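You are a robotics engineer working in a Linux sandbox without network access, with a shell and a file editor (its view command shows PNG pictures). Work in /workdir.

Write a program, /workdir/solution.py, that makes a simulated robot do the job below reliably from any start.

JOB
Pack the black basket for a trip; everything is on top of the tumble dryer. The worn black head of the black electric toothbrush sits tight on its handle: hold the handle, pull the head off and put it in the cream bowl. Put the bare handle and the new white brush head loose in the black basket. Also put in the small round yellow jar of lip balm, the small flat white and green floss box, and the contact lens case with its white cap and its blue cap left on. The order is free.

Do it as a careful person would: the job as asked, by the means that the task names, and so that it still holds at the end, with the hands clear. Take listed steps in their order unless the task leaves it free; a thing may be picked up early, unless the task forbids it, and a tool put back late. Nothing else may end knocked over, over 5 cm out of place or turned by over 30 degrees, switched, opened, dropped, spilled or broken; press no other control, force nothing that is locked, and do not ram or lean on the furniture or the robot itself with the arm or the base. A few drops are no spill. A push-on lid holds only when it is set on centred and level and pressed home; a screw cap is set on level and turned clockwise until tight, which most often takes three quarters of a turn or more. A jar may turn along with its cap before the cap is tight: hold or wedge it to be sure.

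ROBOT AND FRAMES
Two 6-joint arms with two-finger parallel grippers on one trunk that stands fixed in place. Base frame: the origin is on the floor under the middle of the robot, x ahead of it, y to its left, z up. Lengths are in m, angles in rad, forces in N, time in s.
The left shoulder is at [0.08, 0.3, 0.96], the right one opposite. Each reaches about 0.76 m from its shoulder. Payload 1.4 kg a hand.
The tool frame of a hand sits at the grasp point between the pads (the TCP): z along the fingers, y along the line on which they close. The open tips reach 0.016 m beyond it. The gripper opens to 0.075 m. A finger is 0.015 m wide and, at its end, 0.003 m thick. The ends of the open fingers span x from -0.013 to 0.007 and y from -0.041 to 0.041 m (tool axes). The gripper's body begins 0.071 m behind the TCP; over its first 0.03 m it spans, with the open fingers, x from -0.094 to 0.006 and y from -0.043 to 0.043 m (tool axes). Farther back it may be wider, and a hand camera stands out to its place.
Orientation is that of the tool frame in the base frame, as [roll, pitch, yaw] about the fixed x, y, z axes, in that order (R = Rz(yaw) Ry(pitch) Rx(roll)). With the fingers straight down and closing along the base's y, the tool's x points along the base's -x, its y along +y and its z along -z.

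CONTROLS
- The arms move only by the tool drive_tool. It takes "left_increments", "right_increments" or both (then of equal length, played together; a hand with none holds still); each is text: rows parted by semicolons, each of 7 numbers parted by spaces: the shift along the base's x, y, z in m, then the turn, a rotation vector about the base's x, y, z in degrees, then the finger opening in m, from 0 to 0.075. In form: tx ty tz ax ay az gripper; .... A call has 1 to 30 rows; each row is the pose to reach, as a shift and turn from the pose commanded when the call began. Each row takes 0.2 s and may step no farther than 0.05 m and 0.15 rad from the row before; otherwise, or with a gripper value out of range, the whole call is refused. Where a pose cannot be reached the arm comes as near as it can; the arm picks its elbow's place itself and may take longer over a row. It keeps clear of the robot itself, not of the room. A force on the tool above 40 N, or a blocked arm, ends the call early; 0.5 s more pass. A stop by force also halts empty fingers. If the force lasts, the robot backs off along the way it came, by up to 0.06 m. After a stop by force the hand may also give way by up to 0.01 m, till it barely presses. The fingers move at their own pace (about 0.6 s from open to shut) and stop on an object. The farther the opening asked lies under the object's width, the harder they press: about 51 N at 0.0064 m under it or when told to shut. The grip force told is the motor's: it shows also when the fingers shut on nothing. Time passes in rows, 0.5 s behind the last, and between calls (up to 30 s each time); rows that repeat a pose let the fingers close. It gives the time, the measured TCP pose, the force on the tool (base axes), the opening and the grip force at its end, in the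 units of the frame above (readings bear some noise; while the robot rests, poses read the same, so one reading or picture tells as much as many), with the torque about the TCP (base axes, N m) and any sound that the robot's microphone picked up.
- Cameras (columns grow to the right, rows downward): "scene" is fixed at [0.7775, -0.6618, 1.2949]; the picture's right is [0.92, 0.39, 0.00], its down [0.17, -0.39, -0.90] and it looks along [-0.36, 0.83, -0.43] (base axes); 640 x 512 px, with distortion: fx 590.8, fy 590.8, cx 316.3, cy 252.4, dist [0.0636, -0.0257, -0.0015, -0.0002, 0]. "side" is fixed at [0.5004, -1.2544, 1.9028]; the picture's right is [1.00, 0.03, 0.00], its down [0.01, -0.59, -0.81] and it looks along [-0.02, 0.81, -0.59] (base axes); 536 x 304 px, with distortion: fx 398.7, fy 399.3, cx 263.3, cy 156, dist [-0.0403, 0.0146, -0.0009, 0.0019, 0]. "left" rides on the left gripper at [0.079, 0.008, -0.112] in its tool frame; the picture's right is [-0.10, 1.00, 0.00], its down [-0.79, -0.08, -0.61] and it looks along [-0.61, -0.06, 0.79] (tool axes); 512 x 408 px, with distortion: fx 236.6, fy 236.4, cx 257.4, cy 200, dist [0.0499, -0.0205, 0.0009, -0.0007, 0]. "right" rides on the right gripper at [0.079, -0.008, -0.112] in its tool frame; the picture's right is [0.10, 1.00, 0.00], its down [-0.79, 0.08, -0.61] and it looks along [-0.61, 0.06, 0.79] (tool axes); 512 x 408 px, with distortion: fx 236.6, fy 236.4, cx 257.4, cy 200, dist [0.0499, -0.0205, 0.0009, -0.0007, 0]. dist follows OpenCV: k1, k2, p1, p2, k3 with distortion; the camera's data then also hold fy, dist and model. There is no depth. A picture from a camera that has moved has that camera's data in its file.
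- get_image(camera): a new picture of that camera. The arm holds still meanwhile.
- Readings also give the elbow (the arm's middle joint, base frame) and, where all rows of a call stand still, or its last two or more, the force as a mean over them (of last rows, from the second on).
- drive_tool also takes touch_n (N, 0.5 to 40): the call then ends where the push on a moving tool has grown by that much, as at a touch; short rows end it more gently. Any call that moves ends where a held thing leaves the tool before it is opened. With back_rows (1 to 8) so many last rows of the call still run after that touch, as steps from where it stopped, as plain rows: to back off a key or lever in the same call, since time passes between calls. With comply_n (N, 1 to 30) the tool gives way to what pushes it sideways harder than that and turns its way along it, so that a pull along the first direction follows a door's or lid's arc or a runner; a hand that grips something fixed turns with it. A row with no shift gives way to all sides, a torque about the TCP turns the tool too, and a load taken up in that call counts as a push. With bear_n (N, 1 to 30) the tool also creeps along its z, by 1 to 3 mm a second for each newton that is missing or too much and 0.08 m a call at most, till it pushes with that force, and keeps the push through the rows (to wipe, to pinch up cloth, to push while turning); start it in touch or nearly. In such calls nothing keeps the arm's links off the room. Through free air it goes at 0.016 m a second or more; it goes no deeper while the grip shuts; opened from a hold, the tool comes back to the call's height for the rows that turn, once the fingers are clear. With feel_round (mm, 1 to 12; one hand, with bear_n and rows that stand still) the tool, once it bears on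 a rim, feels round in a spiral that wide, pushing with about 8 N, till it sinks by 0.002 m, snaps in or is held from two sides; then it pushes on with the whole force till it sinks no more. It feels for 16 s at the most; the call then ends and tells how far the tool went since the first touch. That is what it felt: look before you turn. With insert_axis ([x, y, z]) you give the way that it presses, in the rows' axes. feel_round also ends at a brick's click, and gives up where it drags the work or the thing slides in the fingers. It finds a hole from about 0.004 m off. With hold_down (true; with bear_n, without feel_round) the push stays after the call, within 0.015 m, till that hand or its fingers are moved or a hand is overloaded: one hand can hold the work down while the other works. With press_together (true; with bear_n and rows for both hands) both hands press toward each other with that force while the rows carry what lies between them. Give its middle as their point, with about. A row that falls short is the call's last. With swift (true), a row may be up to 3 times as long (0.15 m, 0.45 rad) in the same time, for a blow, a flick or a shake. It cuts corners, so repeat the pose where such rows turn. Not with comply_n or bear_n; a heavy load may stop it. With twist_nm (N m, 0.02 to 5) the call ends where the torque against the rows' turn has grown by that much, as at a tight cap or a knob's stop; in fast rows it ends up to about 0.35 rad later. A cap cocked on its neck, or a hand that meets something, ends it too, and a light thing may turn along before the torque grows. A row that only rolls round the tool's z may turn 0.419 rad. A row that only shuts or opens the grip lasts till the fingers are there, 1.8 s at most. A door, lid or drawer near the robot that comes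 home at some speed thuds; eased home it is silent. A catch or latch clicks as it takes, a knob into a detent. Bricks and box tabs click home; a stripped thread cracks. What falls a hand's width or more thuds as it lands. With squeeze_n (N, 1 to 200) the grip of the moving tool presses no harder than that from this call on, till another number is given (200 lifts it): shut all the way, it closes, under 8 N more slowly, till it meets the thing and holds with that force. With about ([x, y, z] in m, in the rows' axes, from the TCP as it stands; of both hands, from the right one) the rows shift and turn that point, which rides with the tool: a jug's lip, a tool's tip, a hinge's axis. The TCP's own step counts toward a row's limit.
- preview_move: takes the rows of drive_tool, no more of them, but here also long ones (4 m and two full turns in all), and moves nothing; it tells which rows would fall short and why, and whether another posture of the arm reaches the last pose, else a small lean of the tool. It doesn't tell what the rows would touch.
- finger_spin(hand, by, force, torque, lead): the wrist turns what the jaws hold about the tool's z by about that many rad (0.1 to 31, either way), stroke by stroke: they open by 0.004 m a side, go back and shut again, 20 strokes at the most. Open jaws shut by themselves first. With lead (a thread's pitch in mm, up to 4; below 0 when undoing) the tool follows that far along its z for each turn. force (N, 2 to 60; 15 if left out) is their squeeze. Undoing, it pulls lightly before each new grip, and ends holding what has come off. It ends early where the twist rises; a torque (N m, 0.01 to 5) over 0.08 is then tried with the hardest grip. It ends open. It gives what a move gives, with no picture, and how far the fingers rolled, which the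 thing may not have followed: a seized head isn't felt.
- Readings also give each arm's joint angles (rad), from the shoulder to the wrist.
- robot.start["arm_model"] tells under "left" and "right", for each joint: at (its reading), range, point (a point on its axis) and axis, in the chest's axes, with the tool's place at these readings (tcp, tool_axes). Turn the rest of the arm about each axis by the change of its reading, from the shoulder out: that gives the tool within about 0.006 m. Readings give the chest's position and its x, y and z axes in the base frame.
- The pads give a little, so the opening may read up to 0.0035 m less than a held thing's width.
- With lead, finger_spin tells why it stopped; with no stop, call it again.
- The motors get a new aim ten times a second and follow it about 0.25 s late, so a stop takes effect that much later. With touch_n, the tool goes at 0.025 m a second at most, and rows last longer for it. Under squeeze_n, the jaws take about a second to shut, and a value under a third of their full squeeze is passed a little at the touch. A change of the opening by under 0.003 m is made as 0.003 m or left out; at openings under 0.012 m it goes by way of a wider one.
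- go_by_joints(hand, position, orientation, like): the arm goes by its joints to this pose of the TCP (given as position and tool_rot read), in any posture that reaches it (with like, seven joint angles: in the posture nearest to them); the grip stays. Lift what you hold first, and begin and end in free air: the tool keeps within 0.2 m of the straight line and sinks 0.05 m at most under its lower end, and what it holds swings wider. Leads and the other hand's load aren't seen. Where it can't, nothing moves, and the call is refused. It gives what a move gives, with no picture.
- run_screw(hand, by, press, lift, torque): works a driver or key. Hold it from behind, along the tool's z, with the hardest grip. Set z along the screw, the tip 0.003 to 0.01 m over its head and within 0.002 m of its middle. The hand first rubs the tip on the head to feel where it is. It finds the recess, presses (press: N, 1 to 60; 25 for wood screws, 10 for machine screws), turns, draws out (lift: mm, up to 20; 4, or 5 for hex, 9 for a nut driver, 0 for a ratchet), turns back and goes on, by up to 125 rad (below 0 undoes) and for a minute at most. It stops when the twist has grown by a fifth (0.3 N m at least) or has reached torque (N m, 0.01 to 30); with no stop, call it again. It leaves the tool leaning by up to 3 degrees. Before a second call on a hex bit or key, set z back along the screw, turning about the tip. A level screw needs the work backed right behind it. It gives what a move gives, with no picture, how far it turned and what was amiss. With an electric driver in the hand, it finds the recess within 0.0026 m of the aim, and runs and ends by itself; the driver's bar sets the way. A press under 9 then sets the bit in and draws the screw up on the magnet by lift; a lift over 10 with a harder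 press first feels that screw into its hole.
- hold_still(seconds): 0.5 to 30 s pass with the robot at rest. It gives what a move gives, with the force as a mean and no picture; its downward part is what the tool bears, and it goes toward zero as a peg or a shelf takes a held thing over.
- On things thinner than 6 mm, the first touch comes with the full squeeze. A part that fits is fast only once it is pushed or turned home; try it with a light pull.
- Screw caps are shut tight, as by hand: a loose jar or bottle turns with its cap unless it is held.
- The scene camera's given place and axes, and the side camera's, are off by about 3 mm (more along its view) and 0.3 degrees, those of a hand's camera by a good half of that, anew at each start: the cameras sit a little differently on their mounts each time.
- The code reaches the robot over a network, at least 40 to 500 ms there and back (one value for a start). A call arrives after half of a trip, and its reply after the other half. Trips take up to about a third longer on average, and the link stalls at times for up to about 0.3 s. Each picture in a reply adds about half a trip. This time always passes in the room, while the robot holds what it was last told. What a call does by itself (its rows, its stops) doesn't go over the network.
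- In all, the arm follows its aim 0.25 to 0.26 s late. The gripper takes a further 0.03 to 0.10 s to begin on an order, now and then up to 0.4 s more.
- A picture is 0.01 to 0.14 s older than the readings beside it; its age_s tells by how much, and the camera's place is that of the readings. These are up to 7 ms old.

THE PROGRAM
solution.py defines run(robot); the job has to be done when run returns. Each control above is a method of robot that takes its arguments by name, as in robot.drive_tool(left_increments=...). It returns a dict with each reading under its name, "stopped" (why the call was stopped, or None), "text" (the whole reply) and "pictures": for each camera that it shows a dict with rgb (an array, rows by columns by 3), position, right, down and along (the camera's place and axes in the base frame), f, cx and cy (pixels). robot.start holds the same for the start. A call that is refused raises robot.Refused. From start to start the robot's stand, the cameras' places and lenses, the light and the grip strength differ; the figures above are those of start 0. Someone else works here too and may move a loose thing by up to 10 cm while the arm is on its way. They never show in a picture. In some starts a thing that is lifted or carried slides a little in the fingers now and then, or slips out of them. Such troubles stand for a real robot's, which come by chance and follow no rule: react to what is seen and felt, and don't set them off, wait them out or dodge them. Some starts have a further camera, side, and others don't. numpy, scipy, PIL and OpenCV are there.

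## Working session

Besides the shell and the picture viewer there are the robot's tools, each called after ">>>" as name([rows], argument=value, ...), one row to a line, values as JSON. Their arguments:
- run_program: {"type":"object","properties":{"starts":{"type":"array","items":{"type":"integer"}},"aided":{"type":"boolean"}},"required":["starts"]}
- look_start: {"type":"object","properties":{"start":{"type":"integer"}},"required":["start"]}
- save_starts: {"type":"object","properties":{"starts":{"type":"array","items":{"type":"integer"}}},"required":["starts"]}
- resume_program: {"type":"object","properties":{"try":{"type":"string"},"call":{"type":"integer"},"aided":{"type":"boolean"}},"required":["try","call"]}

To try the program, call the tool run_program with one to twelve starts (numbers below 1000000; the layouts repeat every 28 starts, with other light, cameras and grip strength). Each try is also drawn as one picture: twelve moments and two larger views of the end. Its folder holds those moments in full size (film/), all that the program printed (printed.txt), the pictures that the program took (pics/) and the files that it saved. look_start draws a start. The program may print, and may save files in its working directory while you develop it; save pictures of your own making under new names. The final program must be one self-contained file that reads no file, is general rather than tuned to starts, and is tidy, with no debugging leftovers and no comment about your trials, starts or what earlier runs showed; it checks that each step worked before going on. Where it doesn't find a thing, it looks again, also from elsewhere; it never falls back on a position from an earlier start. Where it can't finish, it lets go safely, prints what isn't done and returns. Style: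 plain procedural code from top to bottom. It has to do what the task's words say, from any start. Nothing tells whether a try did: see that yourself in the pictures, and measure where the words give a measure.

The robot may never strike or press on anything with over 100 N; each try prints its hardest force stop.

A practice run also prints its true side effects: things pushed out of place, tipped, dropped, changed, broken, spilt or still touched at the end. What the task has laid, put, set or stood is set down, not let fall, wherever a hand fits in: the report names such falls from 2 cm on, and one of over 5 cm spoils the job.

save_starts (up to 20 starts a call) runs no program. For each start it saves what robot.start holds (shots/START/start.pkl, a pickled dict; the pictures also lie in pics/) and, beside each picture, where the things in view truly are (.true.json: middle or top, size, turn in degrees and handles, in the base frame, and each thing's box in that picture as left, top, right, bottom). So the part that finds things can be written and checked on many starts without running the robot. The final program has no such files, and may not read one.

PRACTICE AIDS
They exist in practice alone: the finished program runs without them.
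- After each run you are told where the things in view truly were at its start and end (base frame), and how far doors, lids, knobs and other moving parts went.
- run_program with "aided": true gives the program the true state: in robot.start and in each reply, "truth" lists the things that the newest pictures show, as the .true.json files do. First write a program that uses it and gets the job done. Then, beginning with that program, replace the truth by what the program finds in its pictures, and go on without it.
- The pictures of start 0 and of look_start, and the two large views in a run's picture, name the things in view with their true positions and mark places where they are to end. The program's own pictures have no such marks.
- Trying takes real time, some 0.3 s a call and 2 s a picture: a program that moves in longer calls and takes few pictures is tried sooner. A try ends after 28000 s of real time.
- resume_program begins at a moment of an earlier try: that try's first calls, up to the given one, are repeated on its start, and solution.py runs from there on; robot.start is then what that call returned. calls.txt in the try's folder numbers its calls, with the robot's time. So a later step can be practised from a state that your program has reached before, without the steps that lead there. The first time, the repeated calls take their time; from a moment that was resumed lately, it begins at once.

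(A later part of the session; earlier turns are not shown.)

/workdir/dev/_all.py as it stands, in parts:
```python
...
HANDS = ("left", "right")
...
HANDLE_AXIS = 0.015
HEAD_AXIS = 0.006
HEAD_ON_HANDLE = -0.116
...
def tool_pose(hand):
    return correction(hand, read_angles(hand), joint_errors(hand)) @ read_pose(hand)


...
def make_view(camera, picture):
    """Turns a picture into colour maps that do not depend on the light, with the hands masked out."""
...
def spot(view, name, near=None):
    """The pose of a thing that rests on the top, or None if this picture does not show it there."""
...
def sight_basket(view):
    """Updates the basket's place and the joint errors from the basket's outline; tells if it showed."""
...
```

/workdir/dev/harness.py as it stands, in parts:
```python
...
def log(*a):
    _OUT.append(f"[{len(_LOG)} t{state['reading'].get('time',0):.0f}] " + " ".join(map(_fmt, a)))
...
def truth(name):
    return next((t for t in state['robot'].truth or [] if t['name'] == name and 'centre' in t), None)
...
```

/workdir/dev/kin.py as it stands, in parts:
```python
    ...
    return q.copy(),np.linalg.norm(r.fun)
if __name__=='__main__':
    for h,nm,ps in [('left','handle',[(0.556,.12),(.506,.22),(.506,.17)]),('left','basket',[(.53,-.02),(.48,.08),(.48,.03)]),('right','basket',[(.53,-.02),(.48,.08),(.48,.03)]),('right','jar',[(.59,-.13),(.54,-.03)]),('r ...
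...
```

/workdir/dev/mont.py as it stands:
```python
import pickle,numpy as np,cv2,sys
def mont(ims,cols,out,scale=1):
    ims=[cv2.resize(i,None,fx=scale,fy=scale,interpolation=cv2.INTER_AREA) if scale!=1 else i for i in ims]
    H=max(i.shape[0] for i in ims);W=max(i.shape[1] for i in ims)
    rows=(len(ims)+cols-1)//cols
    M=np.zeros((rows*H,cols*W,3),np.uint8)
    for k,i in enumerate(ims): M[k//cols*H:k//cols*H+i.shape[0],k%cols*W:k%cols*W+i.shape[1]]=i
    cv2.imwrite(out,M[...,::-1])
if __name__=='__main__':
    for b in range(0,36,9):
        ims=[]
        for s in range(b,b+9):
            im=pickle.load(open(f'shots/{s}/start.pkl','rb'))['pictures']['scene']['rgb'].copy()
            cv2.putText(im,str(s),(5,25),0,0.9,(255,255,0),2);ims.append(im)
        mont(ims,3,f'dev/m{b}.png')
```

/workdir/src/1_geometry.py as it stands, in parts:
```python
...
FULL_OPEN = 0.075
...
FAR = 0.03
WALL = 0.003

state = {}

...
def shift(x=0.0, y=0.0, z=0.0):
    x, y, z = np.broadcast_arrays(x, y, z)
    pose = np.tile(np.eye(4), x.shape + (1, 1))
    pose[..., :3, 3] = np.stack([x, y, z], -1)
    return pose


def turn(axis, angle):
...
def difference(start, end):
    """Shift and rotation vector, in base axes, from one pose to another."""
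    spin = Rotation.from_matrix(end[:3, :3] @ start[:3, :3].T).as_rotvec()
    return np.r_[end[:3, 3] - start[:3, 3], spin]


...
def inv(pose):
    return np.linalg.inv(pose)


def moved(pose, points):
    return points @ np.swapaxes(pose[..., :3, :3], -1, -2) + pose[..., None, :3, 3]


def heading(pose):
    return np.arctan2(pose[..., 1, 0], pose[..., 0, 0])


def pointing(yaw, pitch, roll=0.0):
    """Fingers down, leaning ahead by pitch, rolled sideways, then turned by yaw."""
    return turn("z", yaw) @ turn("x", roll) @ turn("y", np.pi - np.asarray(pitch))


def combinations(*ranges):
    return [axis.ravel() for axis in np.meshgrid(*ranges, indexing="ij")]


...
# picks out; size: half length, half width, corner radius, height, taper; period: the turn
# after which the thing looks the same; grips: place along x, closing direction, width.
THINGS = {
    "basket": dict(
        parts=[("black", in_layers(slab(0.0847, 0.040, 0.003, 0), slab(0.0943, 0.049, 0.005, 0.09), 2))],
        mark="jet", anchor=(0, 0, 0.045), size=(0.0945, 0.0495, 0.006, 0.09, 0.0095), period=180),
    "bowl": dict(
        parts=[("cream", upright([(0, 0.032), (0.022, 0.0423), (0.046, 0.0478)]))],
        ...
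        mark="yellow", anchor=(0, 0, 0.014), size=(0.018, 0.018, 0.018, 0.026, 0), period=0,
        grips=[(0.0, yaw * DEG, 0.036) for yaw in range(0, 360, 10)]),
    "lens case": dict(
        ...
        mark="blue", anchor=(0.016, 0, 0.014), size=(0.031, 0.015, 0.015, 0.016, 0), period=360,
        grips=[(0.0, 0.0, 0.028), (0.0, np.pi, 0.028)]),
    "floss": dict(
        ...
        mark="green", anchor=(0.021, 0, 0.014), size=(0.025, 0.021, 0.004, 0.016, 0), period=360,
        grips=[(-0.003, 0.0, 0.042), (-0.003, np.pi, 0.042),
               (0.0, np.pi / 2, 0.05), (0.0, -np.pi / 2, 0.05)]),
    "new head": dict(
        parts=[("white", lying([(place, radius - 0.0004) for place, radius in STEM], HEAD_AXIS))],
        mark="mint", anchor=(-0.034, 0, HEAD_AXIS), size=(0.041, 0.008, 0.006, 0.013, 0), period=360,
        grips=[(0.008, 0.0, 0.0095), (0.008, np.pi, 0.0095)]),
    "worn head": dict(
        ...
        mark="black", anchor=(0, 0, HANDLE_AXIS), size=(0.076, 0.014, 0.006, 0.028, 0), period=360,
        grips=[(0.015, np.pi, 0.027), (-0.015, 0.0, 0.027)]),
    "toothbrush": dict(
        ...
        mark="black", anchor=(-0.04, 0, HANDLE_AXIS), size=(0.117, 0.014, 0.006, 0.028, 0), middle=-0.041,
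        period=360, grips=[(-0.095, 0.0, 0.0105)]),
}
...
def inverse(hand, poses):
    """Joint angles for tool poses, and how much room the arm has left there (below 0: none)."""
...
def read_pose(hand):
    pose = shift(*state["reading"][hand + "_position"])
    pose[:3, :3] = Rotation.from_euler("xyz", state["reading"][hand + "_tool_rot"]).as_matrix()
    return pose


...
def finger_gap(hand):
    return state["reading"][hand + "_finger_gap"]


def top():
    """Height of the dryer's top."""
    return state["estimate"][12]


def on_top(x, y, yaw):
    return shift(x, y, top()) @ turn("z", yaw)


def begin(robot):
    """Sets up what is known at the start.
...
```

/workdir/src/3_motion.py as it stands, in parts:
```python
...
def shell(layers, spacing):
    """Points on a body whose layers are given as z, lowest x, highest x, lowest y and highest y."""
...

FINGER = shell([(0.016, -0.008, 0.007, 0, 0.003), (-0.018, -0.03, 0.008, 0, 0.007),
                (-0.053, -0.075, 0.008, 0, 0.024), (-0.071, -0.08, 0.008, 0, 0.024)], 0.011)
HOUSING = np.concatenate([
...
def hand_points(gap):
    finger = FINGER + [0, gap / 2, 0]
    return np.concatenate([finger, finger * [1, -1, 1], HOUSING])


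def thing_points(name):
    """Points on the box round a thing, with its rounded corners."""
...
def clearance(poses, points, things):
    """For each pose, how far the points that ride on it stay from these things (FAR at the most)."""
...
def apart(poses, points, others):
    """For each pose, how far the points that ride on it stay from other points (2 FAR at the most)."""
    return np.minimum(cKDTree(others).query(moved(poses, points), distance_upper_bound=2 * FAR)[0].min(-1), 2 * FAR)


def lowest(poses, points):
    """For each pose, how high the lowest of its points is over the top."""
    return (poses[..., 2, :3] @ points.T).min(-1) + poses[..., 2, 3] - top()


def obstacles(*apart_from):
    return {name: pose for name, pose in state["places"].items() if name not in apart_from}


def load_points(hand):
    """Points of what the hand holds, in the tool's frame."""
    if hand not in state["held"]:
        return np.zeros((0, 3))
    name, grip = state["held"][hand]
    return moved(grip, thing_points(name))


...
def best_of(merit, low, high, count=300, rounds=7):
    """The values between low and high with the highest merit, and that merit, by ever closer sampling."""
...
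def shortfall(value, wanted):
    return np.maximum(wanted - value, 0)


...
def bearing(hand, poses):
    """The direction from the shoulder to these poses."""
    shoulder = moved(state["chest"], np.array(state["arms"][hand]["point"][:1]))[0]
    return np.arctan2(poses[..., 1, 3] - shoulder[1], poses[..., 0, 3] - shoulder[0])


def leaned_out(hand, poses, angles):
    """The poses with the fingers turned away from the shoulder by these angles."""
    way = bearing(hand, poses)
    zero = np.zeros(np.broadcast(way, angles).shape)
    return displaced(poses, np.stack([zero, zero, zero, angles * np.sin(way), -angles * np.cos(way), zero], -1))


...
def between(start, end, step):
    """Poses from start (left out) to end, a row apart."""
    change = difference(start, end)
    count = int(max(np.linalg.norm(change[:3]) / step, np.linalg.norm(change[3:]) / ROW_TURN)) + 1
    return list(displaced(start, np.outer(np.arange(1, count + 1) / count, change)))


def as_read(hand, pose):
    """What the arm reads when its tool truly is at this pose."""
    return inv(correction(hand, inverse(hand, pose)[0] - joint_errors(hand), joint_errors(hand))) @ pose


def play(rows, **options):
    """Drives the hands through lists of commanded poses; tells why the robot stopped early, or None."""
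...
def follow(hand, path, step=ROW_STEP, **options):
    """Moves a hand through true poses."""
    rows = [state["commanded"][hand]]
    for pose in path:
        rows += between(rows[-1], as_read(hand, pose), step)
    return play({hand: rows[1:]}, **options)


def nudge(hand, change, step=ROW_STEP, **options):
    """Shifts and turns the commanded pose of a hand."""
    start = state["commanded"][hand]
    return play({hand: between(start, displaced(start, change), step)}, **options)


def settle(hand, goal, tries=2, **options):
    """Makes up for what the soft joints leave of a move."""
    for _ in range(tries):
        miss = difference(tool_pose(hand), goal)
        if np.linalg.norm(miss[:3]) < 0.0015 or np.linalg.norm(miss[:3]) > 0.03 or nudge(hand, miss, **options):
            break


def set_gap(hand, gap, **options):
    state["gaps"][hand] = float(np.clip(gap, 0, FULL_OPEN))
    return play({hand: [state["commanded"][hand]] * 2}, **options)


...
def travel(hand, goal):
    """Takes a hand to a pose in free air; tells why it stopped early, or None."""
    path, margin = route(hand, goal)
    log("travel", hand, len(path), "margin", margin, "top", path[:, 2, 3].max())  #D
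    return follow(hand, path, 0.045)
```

>>> run_program(starts=[1], aided=true)

```text
start 1: the program ran to its end; ended at 80 s after 79 calls; force stops 0; side effects: right basket was pushed out of place; right basket is still touched; picture: runs/007_start1/film.png
truly, at the start (base frame, m): electric toothbrush middle [0.506, 0.22, 0.866], turned -90.0 degrees; black brush basket top [0.48, 0.08, 0.853], turned 0.0 degrees; lip balm jar middle [0.54, -0.03, 0.863], turned -90.0 degrees; sealed floss box middle [0.47, 0.32, 0.858], turned -90.0 degrees; new brush head middle [0.519, -0.131, 0.856], turned 0.0 degrees; worn brush head middle [0.389, 0.22, 0.865], turned -90.0 degrees; tumble dryer water tank middle [0.378, 0.308, 0.768], slid to 0.0 (shut 0.0, open 0.2); lather bowl middle [0.6, 0.32, 0.873], turned -90.0 degrees; tumble dryer program dial middle [0.296, 0.125, 0.776], turned to 0.0 degrees (shut 0.0, open 315.0); black brush basket middle [0.48, 0.08, 0.895], turned 0.0 degrees; white lens case cap middle [0.434, -0.04, 0.86], turned 0.0 degrees; blue lens case cap middle [0.466, -0.04, 0.86], turned 0.0 degrees; blue hand towel middle [0.581, 0.585, 0.858], its own corners [[0.428, 0.484, 0.855], [0.728, 0.484, 0.854], [0.729, 0.492, 0.863], [0.431, 0.493, 0.864]], 58% lying open; tooth mug middle [0.7, -0.1, 0.898], turned -90.0 degrees; plug middle [0.844, -0.31, 0.873], turned -90.0 degrees
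truly, at the end (base frame, m): electric toothbrush middle [0.506, 0.22, 0.866], turned -90.0 degrees; lip balm jar middle [0.54, -0.03, 0.863], turned -90.0 degrees; sealed floss box middle [0.47, 0.32, 0.858], turned -90.0 degrees; new brush head middle [0.519, -0.131, 0.856], turned 0.0 degrees; black brush basket middle [0.478, 0.062, 0.906], turned 0.0 degrees; white lens case cap middle [0.434, -0.04, 0.86], turned 0.0 degrees; blue lens case cap middle [0.466, -0.04, 0.86], turned 0.0 degrees; worn brush head middle [0.389, 0.22, 0.865], turned -90.0 degrees; tumble dryer program dial middle [0.296, 0.125, 0.776], turned to 0.0 degrees (shut 0.0, open 315.0); tumble dryer water tank middle [0.378, 0.308, 0.768], slid to 0.0 (shut 0.0, open 0.2); tooth mug middle [0.7, -0.1, 0.898], turned -90.0 degrees; lather bowl middle [0.6, 0.32, 0.873], turned -90.0 degrees; plug middle [0.844, -0.31, 0.873], turned -90.0 degrees
truly, parts that move: tumble dryer water tank slides from 0 (shut) to 200 (open) mm: 0 at the start, 0 to 0 on the way, 0 at the end; tumble dryer program dial turns from 0 (shut) to 315 (open) degrees: 0 at the start, 0 to 0 on the way, 0 at the end; tumble dryer start button slides from 0 (shut) to 2 (open) mm: -0 at the start, -0 to -0 on the way, -0 at the end; tumble dryer power button slides from 0 (shut) to 2 (open) mm: -0 at the start, -0 to -0 on the way, -0 at the end
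```

```bash
cd /workdir && grep -v "look\|travel" runs/007_start1/log.txt | cut -c1-400
```

```text
[15 t19] GAP 0.0750 <-0.009,-0.001,0.084|-0,15,0> 0.0068 [1.7, -1.9, 2.4] 0.0750
[16 t20] GAP 0.0750 <-0.010,-0.001,0.080|0,15,-0> 0.0040 [4.4, -2.9, 3.8] 0.0747
[17 t21] GAP 0.0750 <-0.009,-0.001,0.079|-0,15,-0> 0.0007 [5.3, -3.8, 6.8] 0.0745
[18 t22] GAP 0.0750 <-0.009,-0.001,0.079|-0,15,-1> 0.0005 [5.1, -3.8, 8.9] 0.0743
[19 t22] [0.48,0.08,0.895,0.]
[28 t31] GAP 0.0600 <-0.011,0.001,0.079|-0,15,0> 0.0110 [3.1, -2.6, 2.1] 0.0600
[29 t32] GAP 0.0600 <-0.009,-0.000,0.072|-0,15,0> 0.0064 [4.3, -3.1, 1.9] 0.0600
[30 t33] GAP 0.0600 <-0.011,0.000,0.062|0,15,0> 0.0103 [5.4, -3.5, 1.3] 0.0600
[31 t34] GAP 0.0600 <-0.010,-0.000,0.061|-0,16,-1> 0.0009 [8.3, -5.1, 4.1] 0.0598
[32 t35] GAP 0.0600 <-0.010,0.000,0.061|0,15,-0> 0.0005 [-7.4, 3.9, 0.2] 0.0598
[33 t36] GAP 0.0600 <-0.010,0.000,0.061|0,16,-0> 0.0001 [2.9, -2.3, 6.9] 0.0598
[34 t37] GAP 0.0600 <-0.010,-0.000,0.060|0,15,-0> 0.0004 [-0.5, 0.1, 6.5] 0.0598
[35 t37] [0.479,0.081,0.895,0.]
[43 t45] GAP 0.0450 <-0.009,-0.001,0.085|-0,15,-0> 0.0051 [2.0, -0.9, 1.2] 0.0451
[44 t46] GAP 0.0450 <-0.010,0.000,0.075|0,15,0> 0.0101 [7.7, -4.1, 1.3] 0.0451
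[45 t47] GAP 0.0450 <-0.011,0.000,0.064|0,15,0> 0.0106 [3.2, -2.3, 2.3] 0.0451
[46 t48] GAP 0.0450 <-0.010,-0.001,0.057|0,15,0> 0.0068 [7.2, -4.9, 1.4] 0.0451
[47 t49] GAP 0.0450 <-0.011,0.001,0.047|0,15,0> 0.0098 [-3.4, 1.9, -1.8] 0.0451
[48 t50] GAP 0.0450 <-0.009,-0.001,0.046|-0,15,-0> 0.0008 [2.7, -1.7, 1.1] 0.0451
[49 t51] GAP 0.0450 <-0.009,-0.000,0.043|0,15,-0> 0.0038 [-4.1, 1.3, 0.3] 0.0446
[50 t52] GAP 0.0450 <-0.009,-0.000,0.042|0,16,-1> 0.0006 [-2.5, 0.6, 3.4] 0.0444
[51 t53] GAP 0.0450 <-0.010,-0.001,0.042|-0,16,-1> 0.0002 [-0.8, 1.6, 5.7] 0.0444
[52 t53] [0.479,0.081,0.895,0.]
[63 t66] PLATE <-0.044,-0.024,0.093|-85,3,3> -0.2147 [-0.1, 1.6, 0.6] [0.478,0.081,0.895,0.]
[66 t68] PLATE <-0.042,-0.027,0.083|-88,2,2> -0.1429 [-4.2, 3.4, 2.1] [0.478,0.078,0.897,0.]
[69 t71] PLATE <-0.041,-0.030,0.053|-90,-0,-0> -0.0851 [-4.4, 3.6, 0.2] [0.478,0.061,0.906,0.]
[72 t73] PLATE <-0.040,-0.030,0.045|-90,-0,-0> -0.0344 [3.4, -1.4, 1.7] [0.478,0.057,0.908,0.]
[75 t76] PLATE <-0.040,-0.030,0.038|-90,0,-0> 0.0116 [4.7, -3.1, 1.3] [0.478,0.052,0.909,0.]
[78 t78] PLATE <-0.040,-0.030,0.034|-90,1,1> 0.0543 [5.2, -3.9, 5.8] [0.478,0.051,0.909,0.]
cpu 3
```

```bash
cd /workdir && python - <<'E'
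s=open('src/3_motion.py').read()
s=s.replace('''FINGER = shell([(0.016, -0.008, 0.007, 0, 0.003), (-0.018, -0.03, 0.008, 0, 0.007),
                (-0.053, -0.075, 0.008, 0, 0.024), (-0.071, -0.08, 0.008, 0, 0.024)], 0.011)''','''FINGER = shell([(0.016, -0.008, 0.007, 0, 0.003), (-0.05, -0.07, 0.008, 0, 0.025),
                (-0.071, -0.08, 0.008, 0, 0.025)], 0.011)''')
a=s.index('def settle');b=s.index('def set_gap')
s=s[:a]+'''def lag(hand):
    """How far the hand trails its command."""
    return np.linalg.norm(difference(read_pose(hand), state["commanded"][hand])[:3])


def approach(hand, path):
    """Goes from pose to pose, making up for the soft joints each time; tells whether nothing was in the way."""
    for pose in path:
        miss = difference(read_pose(hand), as_read(hand, pose))
        if np.linalg.norm(miss[:3]) > 0.0015 and (nudge(hand, miss, 0.012) or lag(hand) > BLOCKED):
            return False
    return True


'''+s[b:]
open('src/3_motion.py','w').write(s)
s=open('src/1_geometry.py').read()
s=s.replace("WALL = 0.003\n","WALL = 0.003\nBLOCKED = 0.018\n")
s=s.replace('''grips=[(0.0, yaw * DEG, 0.036) for yaw in range(0, 360, 10)])''','''grips=[(0.0, 0, 180, 0.036)])''')
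s=s.replace('''grips=[(0.0, 0.0, 0.028), (0.0, np.pi, 0.028)])''','''grips=[(0.0, 0, 0, 0.028), (0.0, 180, 0, 0.028)])''')
s=s.replace('''grips=[(-0.003, 0.0, 0.042), (-0.003, np.pi, 0.042),
               (0.0, np.pi / 2, 0.05), (0.0, -np.pi / 2, 0.05)])''','''grips=[(-0.005, 0, 0, 0.042), (0.0, 180, 0, 0.042), (0.0, 90, 0, 0.05), (0.0, -90, 0, 0.05)])''')
s=s.replace('''grips=[(0.008, 0.0, 0.0095), (0.008, np.pi, 0.0095)])''','''grips=[(0.008, 0, 0, 0.0095), (0.008, 180, 0, 0.0095)])''')
s=s.replace('''grips=[(0.015, np.pi, 0.027), (-0.015, 0.0, 0.027)])''','''grips=[(0.005, 180, 0, 0.027), (-0.015, 0, 0, 0.027)])''')
s=s.replace('''grips=[(-0.095, 0.0, 0.0105)])''','''grips=[(-0.095, 0, 0, 0.0105)])''')
s=s.replace("grips: place along x, closing direction, width.","grips: place along x, the hand's yaw and its\n# leeway in degrees, and the width between the fingers.")
open('src/1_geometry.py','w').write(s)
E
cat > src/4_plans.py <<'E'
# ---------------------------------------------------------------- planning

def middle_of(name):
    return np.array([THINGS[name].get("middle", 0), 0, THINGS[name]["size"][3] / 2])


def finger_tips(gap):
    return np.array(combinations([-0.008, 0.007], [-gap / 2, gap / 2], [0.016])).T


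def open_for(width):
    return min(width + 0.026, FULL_OPEN)


def grasp_on(name, grip, yaw, pitch, roll):
    """Tool poses, in a resting thing's frame, that have the finger tips on the top at both sides of it."""
    axes = pointing(grip[1] * DEG + yaw, pitch, roll)
    height = -(axes[..., 2, :3] @ finger_tips(open_for(grip[3])).T).min(-1)
    middle = middle_of(name)[2]
    return shift(grip[0], 0, middle) @ axes @ shift(0, 0, (height - middle) / axes[..., 2, 2])


def hover_over(grasp):
    return grasp @ shift(0, 0, -0.055)


def grasp_merit(hand, name, grasps, width, things):
    """How well grasps, and the ways to them, suit the arm and keep clear of other things."""
    poses = np.array([grasps, grasps @ shift(0, 0, -0.028), hover_over(grasps)])
    room = inverse(hand, poses[::2])[1].min(0)
    free = np.zeros(len(grasps))
    usable = room > min(-0.05, np.median(room))
    free[usable] = clearance(poses[:, usable], hand_points(open_for(width)), things).min(0)
    return -(0.1 * shortfall(room, 0.15) + shortfall(room, 0.02) + shortfall(free, 0.02) + 8 * shortfall(free, 0.004))


def plan_grasp(hand, name):
    """The merit, the tool's pose in the thing's frame and the width of the best grasp on it."""
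    place, options = state["places"][name], []
    for grip in THINGS[name]["grips"]:

        def merit(yaw, pitch, roll):
            grasps = place @ grasp_on(name, grip, yaw, pitch, roll)
            return (grasp_merit(hand, name, grasps, grip[3], obstacles(name)) - 0.3 * grip[3]
                    - 0.03 * (pitch - 20 * DEG) ** 2 - 0.06 * np.abs(roll))

        values, value = best_of(merit, np.array([-grip[2], -30, -15]) * DEG, np.array([grip[2], 40, 15]) * DEG, 60, 5)
        options.append((value, grasp_on(name, grip, *values), grip[3]))
    return max(options, key=lambda option: option[0])


def way_into(hand, vessel, poses, lean, back):
    """The poses from over a vessel's rim down to these; the hand leans out more, and stands back, at the top."""
    rim = top() + THINGS[vessel]["size"][3]
    points = np.concatenate([finger_tips(finger_gap(hand)), load_points(hand)])
    rise = shortfall(lowest(leaned_out(hand, poses, lean), points) + top(), rim + 0.018)
    way = bearing(hand, poses)
    return np.array([shift(-share * back * np.cos(way), -share * back * np.sin(way), share * rise)
                     @ leaned_out(hand, poses, share * lean) for share in (1, 0.7, 0.45, 0.2, 0)])


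def plan_placing(hand, vessel):
    """The merit and the poses, in the vessel's frame, of the way that sets the hand's load down best in it."""
    name, grip = state["held"][hand]
    place = state["places"][vessel]
    length, width, _, _, taper = THINGS[vessel]["size"]
    load, fingers = load_points(hand), hand_points(release_gap(hand))
    centre = moved(grip, middle_of(name)[None])[0]
    packed = {other: place @ pose for other, pose in state["packed"].items() if pose is not None and VESSEL[other] == vessel}
    aim = np.array(SPOT.get(name, (0, 0)))

    def ways(x, y, height, yaw, pitch, roll, lean, back):
        axes = pointing(bearing(hand, place) + yaw, pitch, roll) @ shift(*-centre)
        poses = shift(*(place @ shift(x, y, 0))[..., :3, 3].T) @ axes
        poses = shift(0, 0, FLOOR + height - lowest(poses, load)) @ poses
        return way_into(hand, vessel, poses, lean, back)

    def merit(*values):
        poses = ways(*values)
        room = inverse(hand, poses[::2])[1].min(0)
        rest = poses[-1] @ grip
        fall = moved(poses[-1], centre[None])[:, 0, 2] - top() - FLOOR - middle_of(name)[2]
        tilt = np.arccos(np.clip(rest[:, 2, 2], -1, 1)) * (name in UPRIGHT)
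        cost = (fall + 2 * shortfall(0.014, fall) + 0.02 * tilt + 0.3 * shortfall(0.3, tilt)
                + 0.04 * shortfall(room, 0.15) + shortfall(room, 0.03)
                + 0.15 * np.linalg.norm(np.transpose(values[:2]) - aim, axis=1) + 0.005 * values[6])
        hopeful = cost < np.percentile(cost, 40)
        poses = poses[:, hopeful]
        free = np.minimum(clearance(poses, fingers, obstacles()), clearance(poses, load, obstacles()) + 0.002).min(0)
        free = np.minimum(free, lowest(poses[-1], fingers) - FLOOR + 0.008)
        loose = clearance(poses[-2:], np.concatenate([load, fingers]), packed).min(0)
        cost[hopeful] += (3 * shortfall(free, 0.008) + 8 * shortfall(free, 0.004)
                          + shortfall(loose, 0.004) + 4 * shortfall(loose, 0))
        return np.where(hopeful, -cost, -1 - cost)

    reach = np.array([length, width]) - taper - WALL - THINGS[name]["size"][1]
    low = np.r_[-reach, 0.002, np.array([-115, -10, -35, 0]) * DEG, 0]
    high = np.r_[reach, 0.04, np.array([115, 45, 35, 25]) * DEG, 0.035]
    values, value = best_of(merit, low, high, 450, 9)
    log("plan", name, hand, "merit", value, values[:3], (values[3:7] / DEG).round(), values[7])  #D
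    return value, inv(place) @ ways(*values[:, None])[:, 0]


def release_gap(hand):
    return max(finger_gap(hand) + 0.008, 0.018)


VESSEL = {"floss": "basket", "lip balm": "basket", "lens case": "basket", "new head": "basket",
          "worn head": "bowl", "handle": "basket"}
UPRIGHT = ("floss", "lip balm", "lens case")
SPOT = {}
FLOOR = 0.003


E
cat > dev/t2.py <<'E'
from lib import *
np.set_printoptions(suppress=True,linewidth=160,precision=3)
S.log=lambda *a:print(*[np.round(x,3) if isinstance(x,(float,np.ndarray)) else x for x in a])
DEG=S.DEG
def setup(k):
    st=pickle.load(open(f'/workdir/shots/{k}/start.pkl','rb'))
    S.begin(types.SimpleNamespace(start=st))
    bx,by=[(.53,-.02),(.48,.08),(.48,.03)][k]
    P=lambda x,y,a=0:S.on_top(bx+x,by+y,a*DEG)
    S.state['places'].update({'basket':P(0,0),'bowl':P(.12,.24),'mug':P(.22,-.18),'lip balm':P(.06,-.11),'lens case':P(-.03,-.12),'floss':P(-.01,.24),'new head':P(.039,-.211,168),'toothbrush':P(.026,.14)})
def report(h,v,way):
    n,g=S.state['held'][h];P=S.state['places'][v]@way
    rest=way[-1]@g;c=S.moved(rest,S.middle_of(n)[None])[0]
    print('   rest',c,'yaw %.0f tilt %.0f'%(S.heading(rest)/DEG,np.arccos(rest[2,2])/DEG),'room',S.inverse(h,P)[1][[0,-1]],'free',S.clearance(P,S.hand_points(S.release_gap(h)),S.obstacles()).min().round(4),S.clearance(P,S.load_points(h),S.obstacles()).min().round(4))
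    return S.shift(c[0],c[1],S.FLOOR)@S.turn('z',S.heading(rest))@S.shift(-S.middle_of(n)[0])
if __name__=='__main__':
  for k in range(3):
    setup(k)
    for n,h in (('floss','left'),('lip balm','right'),('lens case','right'),('new head','right')):
        t0=time.time();m,g,w=S.plan_grasp(h,n);t1=time.time()
        G=S.state['places'].pop(n)@g
        print(k,n,'grasp %.3f'%m,'yaw %.0f pitch %.0f roll %.0f'%(np.arctan2(-G[0,1],G[1,1])/DEG,np.arctan2(-G[2,0],-G[2,2])/DEG,np.arcsin(G[2,1])/DEG),w,S.inverse(h,G)[1].round(2),'%.1fs'%(t1-t0))
        S.state['held'][h]=(n,S.inv(g));S.state['reading']=dict(S.state['reading'],**{h+'_finger_gap':w-.001})
        m,way=S.plan_placing(h,'basket');S.state['packed'][n]=report(h,'basket',way);del S.state['held'][h]
        print('   %.1fs'%(time.time()-t1))
E
cd dev && python t2.py
```

```text
0 floss grasp -0.013 yaw -0 pitch 19 roll 0 0.042 0.73 0.2s
plan floss left merit -0.02 [-0.021 -0.007  0.002] [-54.  25.   7.  23.] 0.003
   rest [-0.021 -0.007  0.018] yaw -89 tilt 9 room [0.69  0.149] free 0.0065 0.0046
   0.4s
0 lip balm grasp -0.020 yaw 58 pitch 39 roll 6 0.036 0.28 0.0s
plan lip balm right merit -0.028 [0.015 0.018 0.004] [55. 37. -5. 16.] 0.03
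   rest [0.015 0.018 0.023] yaw 28 tilt 11 room [0.672 0.154] free 0.0063 0.0041
   0.4s
0 lens case grasp -0.014 yaw -0 pitch 21 roll 0 0.028 0.74 0.1s
plan lens case right merit -0.029 [-0.03  -0.002  0.013] [59. 21. -6. 22.] 0.005
   rest [-0.03  -0.002  0.025] yaw 90 tilt 6 room [0.763 0.242] free 0.0089 0.0058
   0.4s
0 new head grasp -0.003 yaw -12 pitch 19 roll 0 0.0095 0.34 0.1s
plan new head right merit -0.03 [-0.017 -0.004  0.015] [-36.  21.   1.   9.] 0.032
   rest [-0.017 -0.004  0.026] yaw 175 tilt 2 room [0.38  0.153] free 0.0084 0.0153
   0.4s
1 floss grasp -0.013 yaw -0 pitch 19 roll 0 0.042 0.85 0.2s
plan floss left merit -0.008 [-0.005 -0.006  0.002] [-62.  23.  -1.   3.] 0.015
   rest [-0.005 -0.006  0.015] yaw -89 tilt 4 room [0.203 0.468] free 0.0076 0.0061
   0.4s
1 lip balm grasp -0.017 yaw 81 pitch 34 roll 0 0.036 0.17 0.0s
plan lip balm right merit -0.033 [-0.018  0.014  0.014] [47. 34. -2.  8.] 0.035
   rest [-0.018  0.014  0.031] yaw 8 tilt 2 room [0.427 0.152] free 0.0084 0.0067
   0.4s
1 lens case grasp -0.014 yaw -0 pitch 21 roll 0 0.028 0.68 0.1s
plan lens case right merit -0.039 [0.041 0.004 0.003] [ 42.  29. -14.  24.] 0.023
   rest [0.041 0.004 0.02 ] yaw 86 tilt 16 room [0.861 0.06 ] free 0.0047 0.0029
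   0.4s
1 new head grasp -0.003 yaw -12 pitch 19 roll 0 0.0095 0.52 0.1s
plan new head right merit -0.053 [-0.035 -0.006  0.01 ] [-48.  25.   1.   2.] 0.025
   rest [-0.035 -0.006  0.024] yaw 174 tilt 6 room [0.038 0.119] free 0.0046 0.0034
   0.4s
2 floss grasp -0.013 yaw -0 pitch 19 roll 0 0.042 0.85 0.2s
plan floss left merit -0.009 [-0.005 -0.004  0.002] [-57.  22.  -2.   6.] 0.02
   rest [-0.005 -0.004  0.015] yaw -90 tilt 3 room [0.245 0.275] free 0.0071 0.0085
   0.5s
2 lip balm grasp -0.017 yaw 80 pitch 30 roll -0 0.036 0.22 0.0s
plan lip balm right merit -0.028 [-0.01   0.008  0.015] [53. 28. -1.  8.] 0.016
   rest [-0.01   0.008  0.031] yaw 11 tilt 2 room [0.266 0.184] free 0.0084 0.013
   0.4s
2 lens case grasp -0.014 yaw -0 pitch 21 roll 0 0.028 0.77 0.1s
plan lens case right merit -0.046 [-0.011 -0.002  0.009] [50. 20. -4. 17.] 0.015
   rest [-0.011 -0.002  0.021] yaw 88 tilt 4 room [0.563 0.179] free 0.0068 0.006
   0.4s
2 new head grasp -0.003 yaw -12 pitch 19 roll 0 0.0095 0.67 0.1s
plan new head right merit -0.036 [-0.029 -0.011  0.012] [-46.  22.  -4.  13.] 0.018
   rest [-0.029 -0.011  0.024] yaw 172 tilt 5 room [0.49  0.228] free 0.0067 0.0125
   0.5s
```

```bash
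cd /workdir && python - <<'E'
s=open('src/4_plans.py').read()
s=s.replace('''SPOT = {}
''','''SPOT = {"lip balm": (0.052, 0.012), "floss": (0.002, 0), "lens case": (-0.045, 0), "new head": (-0.02, 0.02),
        "handle": (0, -0.012)}
''').replace("+ 0.15 * np.linalg.norm(np.transpose(values[:2]) - aim, axis=1)","+ 0.4 * np.linalg.norm(np.transpose(values[:2]) - aim, axis=1)").replace("450, 9)","750, 10)")
s=s.replace('''def release_gap(hand):''','''def plan_sharing(holder, taker):
    """Where the holder lays the toothbrush so that the taker reaches its handle, and that grasp."""
    grip = state["held"][holder][1]
    things = obstacles()
    near, far = state["top corners"]
    holder_points = moved(inv(grip), hand_points(finger_gap(holder)))
    option = THINGS["handle"]["grips"][0]
    ends = np.array([(-0.157, 0, 0), (0.076, 0, 0)])

    def merit(x, y, yaw, pitch, roll):
        places = on_top(x, y, yaw)
        grasps = grasp_on("handle", option, 0.0, pitch, roll)
        holds = np.array([places, places @ shift(-PULL), shift(0, 0, 0.05) @ places]) @ inv(grip)
        spots = moved(places, ends)[..., :2]
        outside = np.maximum(shortfall(spots, near + 0.03), shortfall(-spots, 0.02 - far)).max((1, 2))
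        cost = (outside + 0.2 * shortfall(inverse(holder, holds)[1].min(0), 0.15)
                + 0.03 * (pitch - 25 * DEG) ** 2 + 0.06 * np.abs(roll)
                - grasp_merit(taker, "handle", places @ grasps, option[3], things))
        hopeful = cost < np.percentile(cost, 30)
        gaps = np.min([clearance(places[hopeful], thing_points("toothbrush"), things),
                       clearance(holds[:2, hopeful], hand_points(finger_gap(holder)), things).min(0),
                       apart(grasps[hopeful], hand_points(open_for(option[3])), holder_points) - 0.01], 0)
        cost[hopeful] += shortfall(gaps, 0.025) + 8 * shortfall(gaps, 0.008)
        return np.where(hopeful, -cost, -1 - cost)

    values, value = best_of(merit, np.r_[near, -np.pi, 5 * DEG, -15 * DEG], np.r_[far, np.pi, 40 * DEG, 15 * DEG])
    log("share merit", value, values[:2], (values[2:] / DEG).round())  #D
    return on_top(*values[:3]), grasp_on("handle", option, 0.0, *values[3:])


PULL = 0.1


def release_gap(hand):''')
open('src/4_plans.py','w').write(s)
E
cat > src/5_task.py <<'E'
# ---------------------------------------------------------------- looking about

# x, y, z, yaw and pitch of the left hand; the right hand takes their mirror images.
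VIEWPOINTS = [(0.33, 0.27, 1.04, -15, 33), (0.42, 0.22, 1.01, -45, 28), (0.44, 0.24, 1.0, 0, 35),
              (0.35, 0.12, 1.04, -10, 18), (0.36, 0.30, 1.0, 5, 10)]


def viewpoint(hand, index):
    x, y, z, yaw, pitch = VIEWPOINTS[index]
    side = 1 if hand == "left" else -1
    return shift(x, side * y, z) @ pointing(side * yaw * DEG, pitch * DEG)


def park(hand):
    travel(hand, viewpoint(hand, 0))


def look(hand):
    """Takes a picture and brings the places of the things in it up to date."""
    view = make_view(hand, state["robot"].get_image(camera=hand)["pictures"][hand])
    view["seen"] = ["basket"] if sight_basket(view) else []
    for name in state["resting"]:
        pose = spot(view, name, state["places"][name]) if name in state["places"] else None
        if pose is None and (name not in state["places"] or name == state.get("sought")):
            pose = spot(view, name)
        if pose is not None:
            state["places"][name] = pose
            view["seen"].append(name)
    log("look", hand, errors(view))  #D
    return view


def search(name, hands):
    """Looks for a thing from one viewpoint after the other; tells whether it showed."""
    state["sought"] = name
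    for hand in hands:
        for index in range(len(VIEWPOINTS)):
            travel(hand, viewpoint(hand, index))
            if name in look(hand)["seen"]:
                return True
    return False


def survey():
    for hand in HANDS:
        nudge(hand, np.r_[0, 0, 0.1, 0, 0, 0])
    for hand in HANDS:
        for index in (0, 1, 2):
            travel(hand, viewpoint(hand, index))
            look(hand)
        park(hand)
    points = np.concatenate([moved(pose, thing_points(name))[:, :2] for name, pose in state["places"].items()])
    state["top corners"] = points.min(0), points.max(0)


# ---------------------------------------------------------------- taking and setting down

def holds(hand):
    return hand in state["held"] and finger_gap(hand) > state["widths"][hand] / 2


def close_on(hand, name, grasp, width, squeeze):
    """From over a thing, brings the finger tips down to the top beside it and grips it."""
    goal = state["places"][name] @ grasp
    if not approach(hand, [goal @ shift(0, 0, -0.03), goal @ shift(0, 0, -0.012), shift(0, 0, -0.005) @ goal]):
        return False
    height = lowest(tool_pose(hand), finger_tips(finger_gap(hand)))
    log("down", height, "miss", difference(tool_pose(hand), goal)[:3], state["reading"][hand + "_contact_force"], "lag", difference(read_pose(hand), state["commanded"][hand])[:3])  #D
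    if height > 0.008:
        return False
    sunk = difference(state["commanded"][hand], read_pose(hand))[2]
    nudge(hand, np.r_[0, 0, sunk + 0.002, 0, 0, 0])
    look(hand)  #D
    set_gap(hand, 0, squeeze_n=squeeze)
    log("gap", finger_gap(hand), state["reading"][hand + "_finger_force"])  #D
    if abs(finger_gap(hand) - width) > 0.007:
        return False
    grip = inv(shift(0, 0, -height) @ tool_pose(hand)) @ state["places"].pop(name)
    grip[1, 3] -= moved(grip, np.array([[grasp[0, 3], 0, middle_of(name)[2]]]))[0, 1]
    state["held"][hand], state["widths"][hand] = (name, grip), finger_gap(hand)
    state["resting"].remove(name)
    return True


def pick(hand, name, squeeze):
    """Takes a thing from the top; tells whether the hand has it."""
    state["sought"] = name
    for _ in range(4):
        if name not in state["places"] and not search(name, [hand]):
            return False
        merit, grasp, width = plan_grasp(hand, name)
        planned = state["places"][name] @ grasp
        log("grasp", name, merit, planned)  #D
        state["gaps"][hand] = open_for(width)
        travel(hand, hover_over(planned))
        if name not in look(hand)["seen"]:
            del state["places"][name]
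            continue
        if not THINGS[name]["period"]:
            state["places"][name] = on_top(*state["places"][name][:2, 3], heading(planned @ inv(grasp)))
        if np.abs(difference(planned, state["places"][name] @ grasp) / np.repeat([0.012, 0.2], 3)).max() > 1:
            continue
        if close_on(hand, name, grasp, width, squeeze):
            follow(hand, [hover_over(tool_pose(hand))], 0.015)
            return True
        set_gap(hand, open_for(width))
        follow(hand, [hover_over(planned)])
    return False


def put_away(hand):
    name = state["held"][hand][0]
    vessel = VESSEL[name]
    state["sought"] = vessel
    merit, way = plan_placing(hand, vessel)
    travel(hand, state["places"][vessel] @ way[0])
    look(hand)
    if not holds(hand):
        log("LOST")  #D
        del state["held"][hand]
        return False
    path = state["places"][vessel] @ way
    arrived = approach(hand, list(path) + [path[-1]])
    log("placed", arrived, inv(state["places"][vessel]) @ tool_pose(hand), "miss", difference(tool_pose(hand), path[-1])[:3], state["reading"][hand + "_contact_force"])  #D
    look(hand)  #D
    rest = inv(state["places"][vessel]) @ tool_pose(hand) @ state["held"][hand][1]
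    set_gap(hand, release_gap(hand))
    del state["held"][hand]
    centre = moved(rest, middle_of(name)[None])[0]
    state["packed"][name] = shift(*centre[:2], FLOOR) @ turn("z", heading(rest)) @ shift(-middle_of(name)[0])
    approach(hand, path[-2::-1])
    look(hand)
    return True


def take_apart():
    if not pick("left", "toothbrush", 200):
        return False
    look("left")  #D
    place, grasp = plan_sharing("left", "right")
    hold = place @ inv(state["held"]["left"][1])
    travel("left", shift(0, 0, 0.03) @ hold)
    look("left")
    approach("left", [shift(0, 0, 0.012) @ hold, hold, hold])
    state["places"]["handle"] = tool_pose("left") @ state["held"]["left"][1]
    state["places"]["handle"] = on_top(*state["places"]["handle"][:2, 3], heading(state["places"]["handle"]))
    state["held"]["left"] = ("worn head", state["held"]["left"][1] @ shift(HEAD_ON_HANDLE, 0, HANDLE_AXIS - HEAD_AXIS))
    state["resting"].append("handle")
    state["sought"] = "handle"
    state["gaps"]["right"] = open_for(0.027)
    travel("right", hover_over(place @ grasp))
    look("right")
    if not close_on("right", "handle", grasp, 0.027, 200):
        return False
    play({hand: between(state["commanded"][hand], shift(0, 0, 0.015) @ state["commanded"][hand], 0.008) for hand in HANDS})
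    look("right")  #D
    start = [tool_pose(hand) for hand in HANDS]
    for _ in range(6):
        nudge("left", np.r_[-0.02 * place[:3, 0], 0, 0, 0], 0.005)
        log("pull", *[(inv(place)[:3, :3] @ difference(first, tool_pose(hand)).reshape(2, 3).T).T.ravel() for first, hand in zip(start, HANDS)], *[state["reading"][hand + "_contact_force"] for hand in HANDS], state["reading"]["text"].split("\n")[-1][:60])  #D
        if np.linalg.norm(tool_pose("left")[:3, 3] - tool_pose("right")[:3, 3]) > 0.17:
            break
    look("left")
    look("right")
    put_away("left")
    park("left")
    put_away("right")


def run(robot):
    begin(robot)
    state.update(resting=["mug", "bowl", "lip balm", "floss", "lens case", "toothbrush", "new head"], widths={})
    survey()
    for hand, name in [("left", "floss"), ("right", "lip balm"), ("right", "lens case"), ("right", "new head")]:
        if pick(hand, name, 20):
            put_away(hand)
        if name in ("floss", "new head"):
            park(hand)
    take_apart()
    park("right")
E
cat >> dev/harness.py <<'E'
_NAMES = {'basket': ('black brush basket', 0), 'bowl': ('lather bowl', 0), 'mug': ('tooth mug', 0), 'lip balm': ('lip balm jar', 0), 'floss': ('sealed floss box', 90), 'toothbrush': ('electric toothbrush', 90), 'handle': ('electric toothbrush', 90), 'new head': ('new brush head', 180), 'worn head': ('worn brush head', 90), 'lens case': ('contact lens case', 0)}
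def errors(view):
    o = ''
    for n in view['seen']:
        t = truth(_NAMES[n][0]); P = state['places'][n]
        o += f" |{n[:5]}"
        if t: o += f" {(P[0,3]-t['centre'][0])*1e3:.0f},{(P[1,3]-t['centre'][1])*1e3:.0f}" + (f",{(np.degrees(heading(P))-t['yaw']-_NAMES[n][1]+180)%360-180:.0f}" if THINGS[n]['period'] else '')
    for h, (n, g) in state['held'].items():
        t = truth(_NAMES[n][0]); P = tool_pose(h) @ g @ shift(0, 0, middle_of(n)[2])
        if t: o += f" ||held {n[:5]} {(P[0,3]-t['centre'][0])*1e3:.0f},{(P[1,3]-t['centre'][1])*1e3:.0f},{(P[2,3]-t['centre'][2])*1e3:.0f} y{(np.degrees(heading(P))-t['yaw']-_NAMES[n][1]+180)%360-180:.0f} t{np.degrees(np.arccos(min(P[2,2],1))):.0f}/{t['tilt']} foot{t['foot_top_z'][0]}"
    return o
E
cat > dev/t3.py <<'E'
from t2 import *
for k in range(3):
    setup(k);P=S.state['places']
    pts=np.concatenate([S.moved(p,S.thing_points(n))[:,:2] for n,p in P.items()]);S.state['top corners']=pts.min(0),pts.max(0)
    for n in ('floss','lip balm','lens case','new head'):P.pop(n)
    m,g,w=S.plan_grasp('left','toothbrush');G=P.pop('toothbrush')@g
    print(k,'grasp %.3f'%m,'yaw %.0f pitch %.0f roll %.0f'%(np.arctan2(-G[0,1],G[1,1])/DEG,np.arctan2(-G[2,0],-G[2,2])/DEG,np.arcsin(G[2,1])/DEG),S.state['top corners'])
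    S.state['held']['left']=('toothbrush',S.inv(g));S.state['reading']=dict(S.state['reading'],left_finger_gap=.01,right_finger_gap=.026)
    t0=time.time();pl,gr=S.plan_sharing('left','right');print('%.1fs'%(time.time()-t0),S.inverse('right',pl@gr),S.inverse('left',pl@g),'apart',S.apart(gr[None],S.hand_points(.053),S.moved(g,S.hand_points(.01))))
    S.state['held']={'right':('handle',S.inv(gr))}
    m,way=S.plan_placing('right','basket');report('right','basket',way)
E
cd dev; python t2.py | grep -v "s$"; python t3.py
```

```text
plan floss left merit -0.024 [-0.001  0.002  0.002] [-52.  21.  13.   8.] 0.013
   rest [-0.001  0.002  0.018] yaw -87 tilt 13 room [0.16  0.123] free 0.005 0.0111
plan lip balm right merit -0.078 [0.004 0.012 0.024] [50. 33. -4. 17.] 0.011
   rest [0.004 0.012 0.043] yaw 23 tilt 11 room [0.604 0.145] free 0.0084 0.0123
plan lens case right merit -0.025 [-0.044  0.001  0.01 ] [60. 25.  1.  9.] 0.004
   rest [-0.044  0.001  0.023] yaw 91 tilt 4 room [0.158 0.158] free 0.0058 0.006
plan new head right merit -0.04 [-0.031 -0.005  0.015] [-41.  20.  -0.  20.] 0.021
   rest [-0.031 -0.005  0.025] yaw 170 tilt 1 room [0.714 0.157] free 0.0078 0.0098
plan floss left merit -0.008 [ 0.002 -0.003  0.003] [-63.  21.  -0.   9.] 0.015
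   rest [ 0.002 -0.003  0.015] yaw -90 tilt 2 room [0.359 0.427] free 0.0074 0.01
plan lip balm right merit -0.031 [0.052 0.012 0.008] [ 43.  35. -17.  25.] 0.027
   rest [0.052 0.012 0.028] yaw 5 tilt 17 room [1.016 0.139] free 0.0051 0.0091
plan lens case right merit -0.028 [-0.043 -0.002  0.002] [49. 23.  1.  8.] 0.022
   rest [-0.043 -0.002  0.014] yaw 91 tilt 3 room [0.116 0.04 ] free 0.0039 0.0036
plan new head right merit -0.038 [-0.027  0.014  0.015] [-36.  22.   7.  10.] 0.015
   rest [-0.027  0.014  0.027] yaw -175 tilt 7 room [0.233 0.069] free 0.0079 0.0139
plan floss left merit -0.008 [ 0.004 -0.002  0.005] [-58.  20.   0.   6.] 0.015
   rest [ 0.004 -0.002  0.017] yaw -90 tilt 1 room [0.167 0.23 ] free 0.008 0.0104
plan lip balm right merit -0.029 [0.048 0.015 0.011] [ 47.  36. -10.  10.] 0.0
   rest [0.048 0.015 0.03 ] yaw 5 tilt 12 room [0.306 0.238] free 0.0065 0.0053
plan lens case right merit -0.013 [-0.043  0.001  0.005] [52. 22.  3.  9.] 0.008
   rest [-0.043  0.001  0.017] yaw 90 tilt 4 room [0.208 0.217] free 0.0073 0.006
plan new head right merit -0.031 [-0.022  0.006  0.016] [-32.  19.   0.   6.] 0.023
   rest [-0.022  0.006  0.025] yaw -174 tilt 0 room [0.219 0.18 ] free 0.008 0.0159
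0 grasp -0.003 yaw -0 pitch 19 roll 0 (array([ 0.398, -0.246]), array([0.786, 0.268]))
share merit -0.065 [0.398 0.122] [-91.  40. -13.]
0.4s (array([ 0.846,  0.614,  1.575,  0.283,  1.281, -0.694]), np.float64(0.981970854476446)) (array([ 0.198,  0.34 ,  1.861,  0.875,  1.241, -1.374]), np.float64(0.6006898878353166)) apart [0.021]
plan handle right merit -0.046 [ 0.    -0.005  0.002] [-33.  38.  -3.   7.] 0.005
   rest [ 0.    -0.005  0.024] yaw 178 tilt 10 room [0.428 0.523] free 0.0019 0.0067
1 grasp -0.003 yaw -0 pitch 19 roll 0 (array([ 0.348, -0.146]), array([0.736, 0.368]))
share merit -0.129 [ 0.348 -0.016] [-84.  40.  11.]
0.4s (array([ 0.553,  0.478,  1.729,  0.753,  0.869, -0.988]), np.float64(0.7233791102467177)) (array([ 0.644,  0.296,  1.931,  0.68 ,  1.329, -0.788]), np.float64(0.7956308832408987)) apart [0.021]
plan handle right merit -0.047 [ 0.001 -0.006  0.002] [-48.  39.  -1.  16.] 0.003
   rest [ 0.001 -0.006  0.023] yaw 174 tilt 13 room [0.466 0.205] free 0.0017 0.0058
2 grasp -0.003 yaw -0 pitch 19 roll 0 (array([ 0.348, -0.196]), array([0.736, 0.318]))
share merit -0.065 [0.357 0.16 ] [-90.  39.  -9.]
0.4s (array([ 0.947,  0.669,  1.476,  0.351,  1.291, -0.586]), np.float64(0.8334446911006849)) (array([ 0.103,  0.176,  2.074,  0.854,  1.237, -1.458]), np.float64(0.5415094155571976)) apart [0.018]
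plan handle right merit -0.048 [-0.003 -0.005  0.002] [-43.  39.  -1.  13.] 0.0
   rest [-0.003 -0.005  0.021] yaw 175 tilt 8 room [0.695 0.624] free 0.0015 0.0039
```

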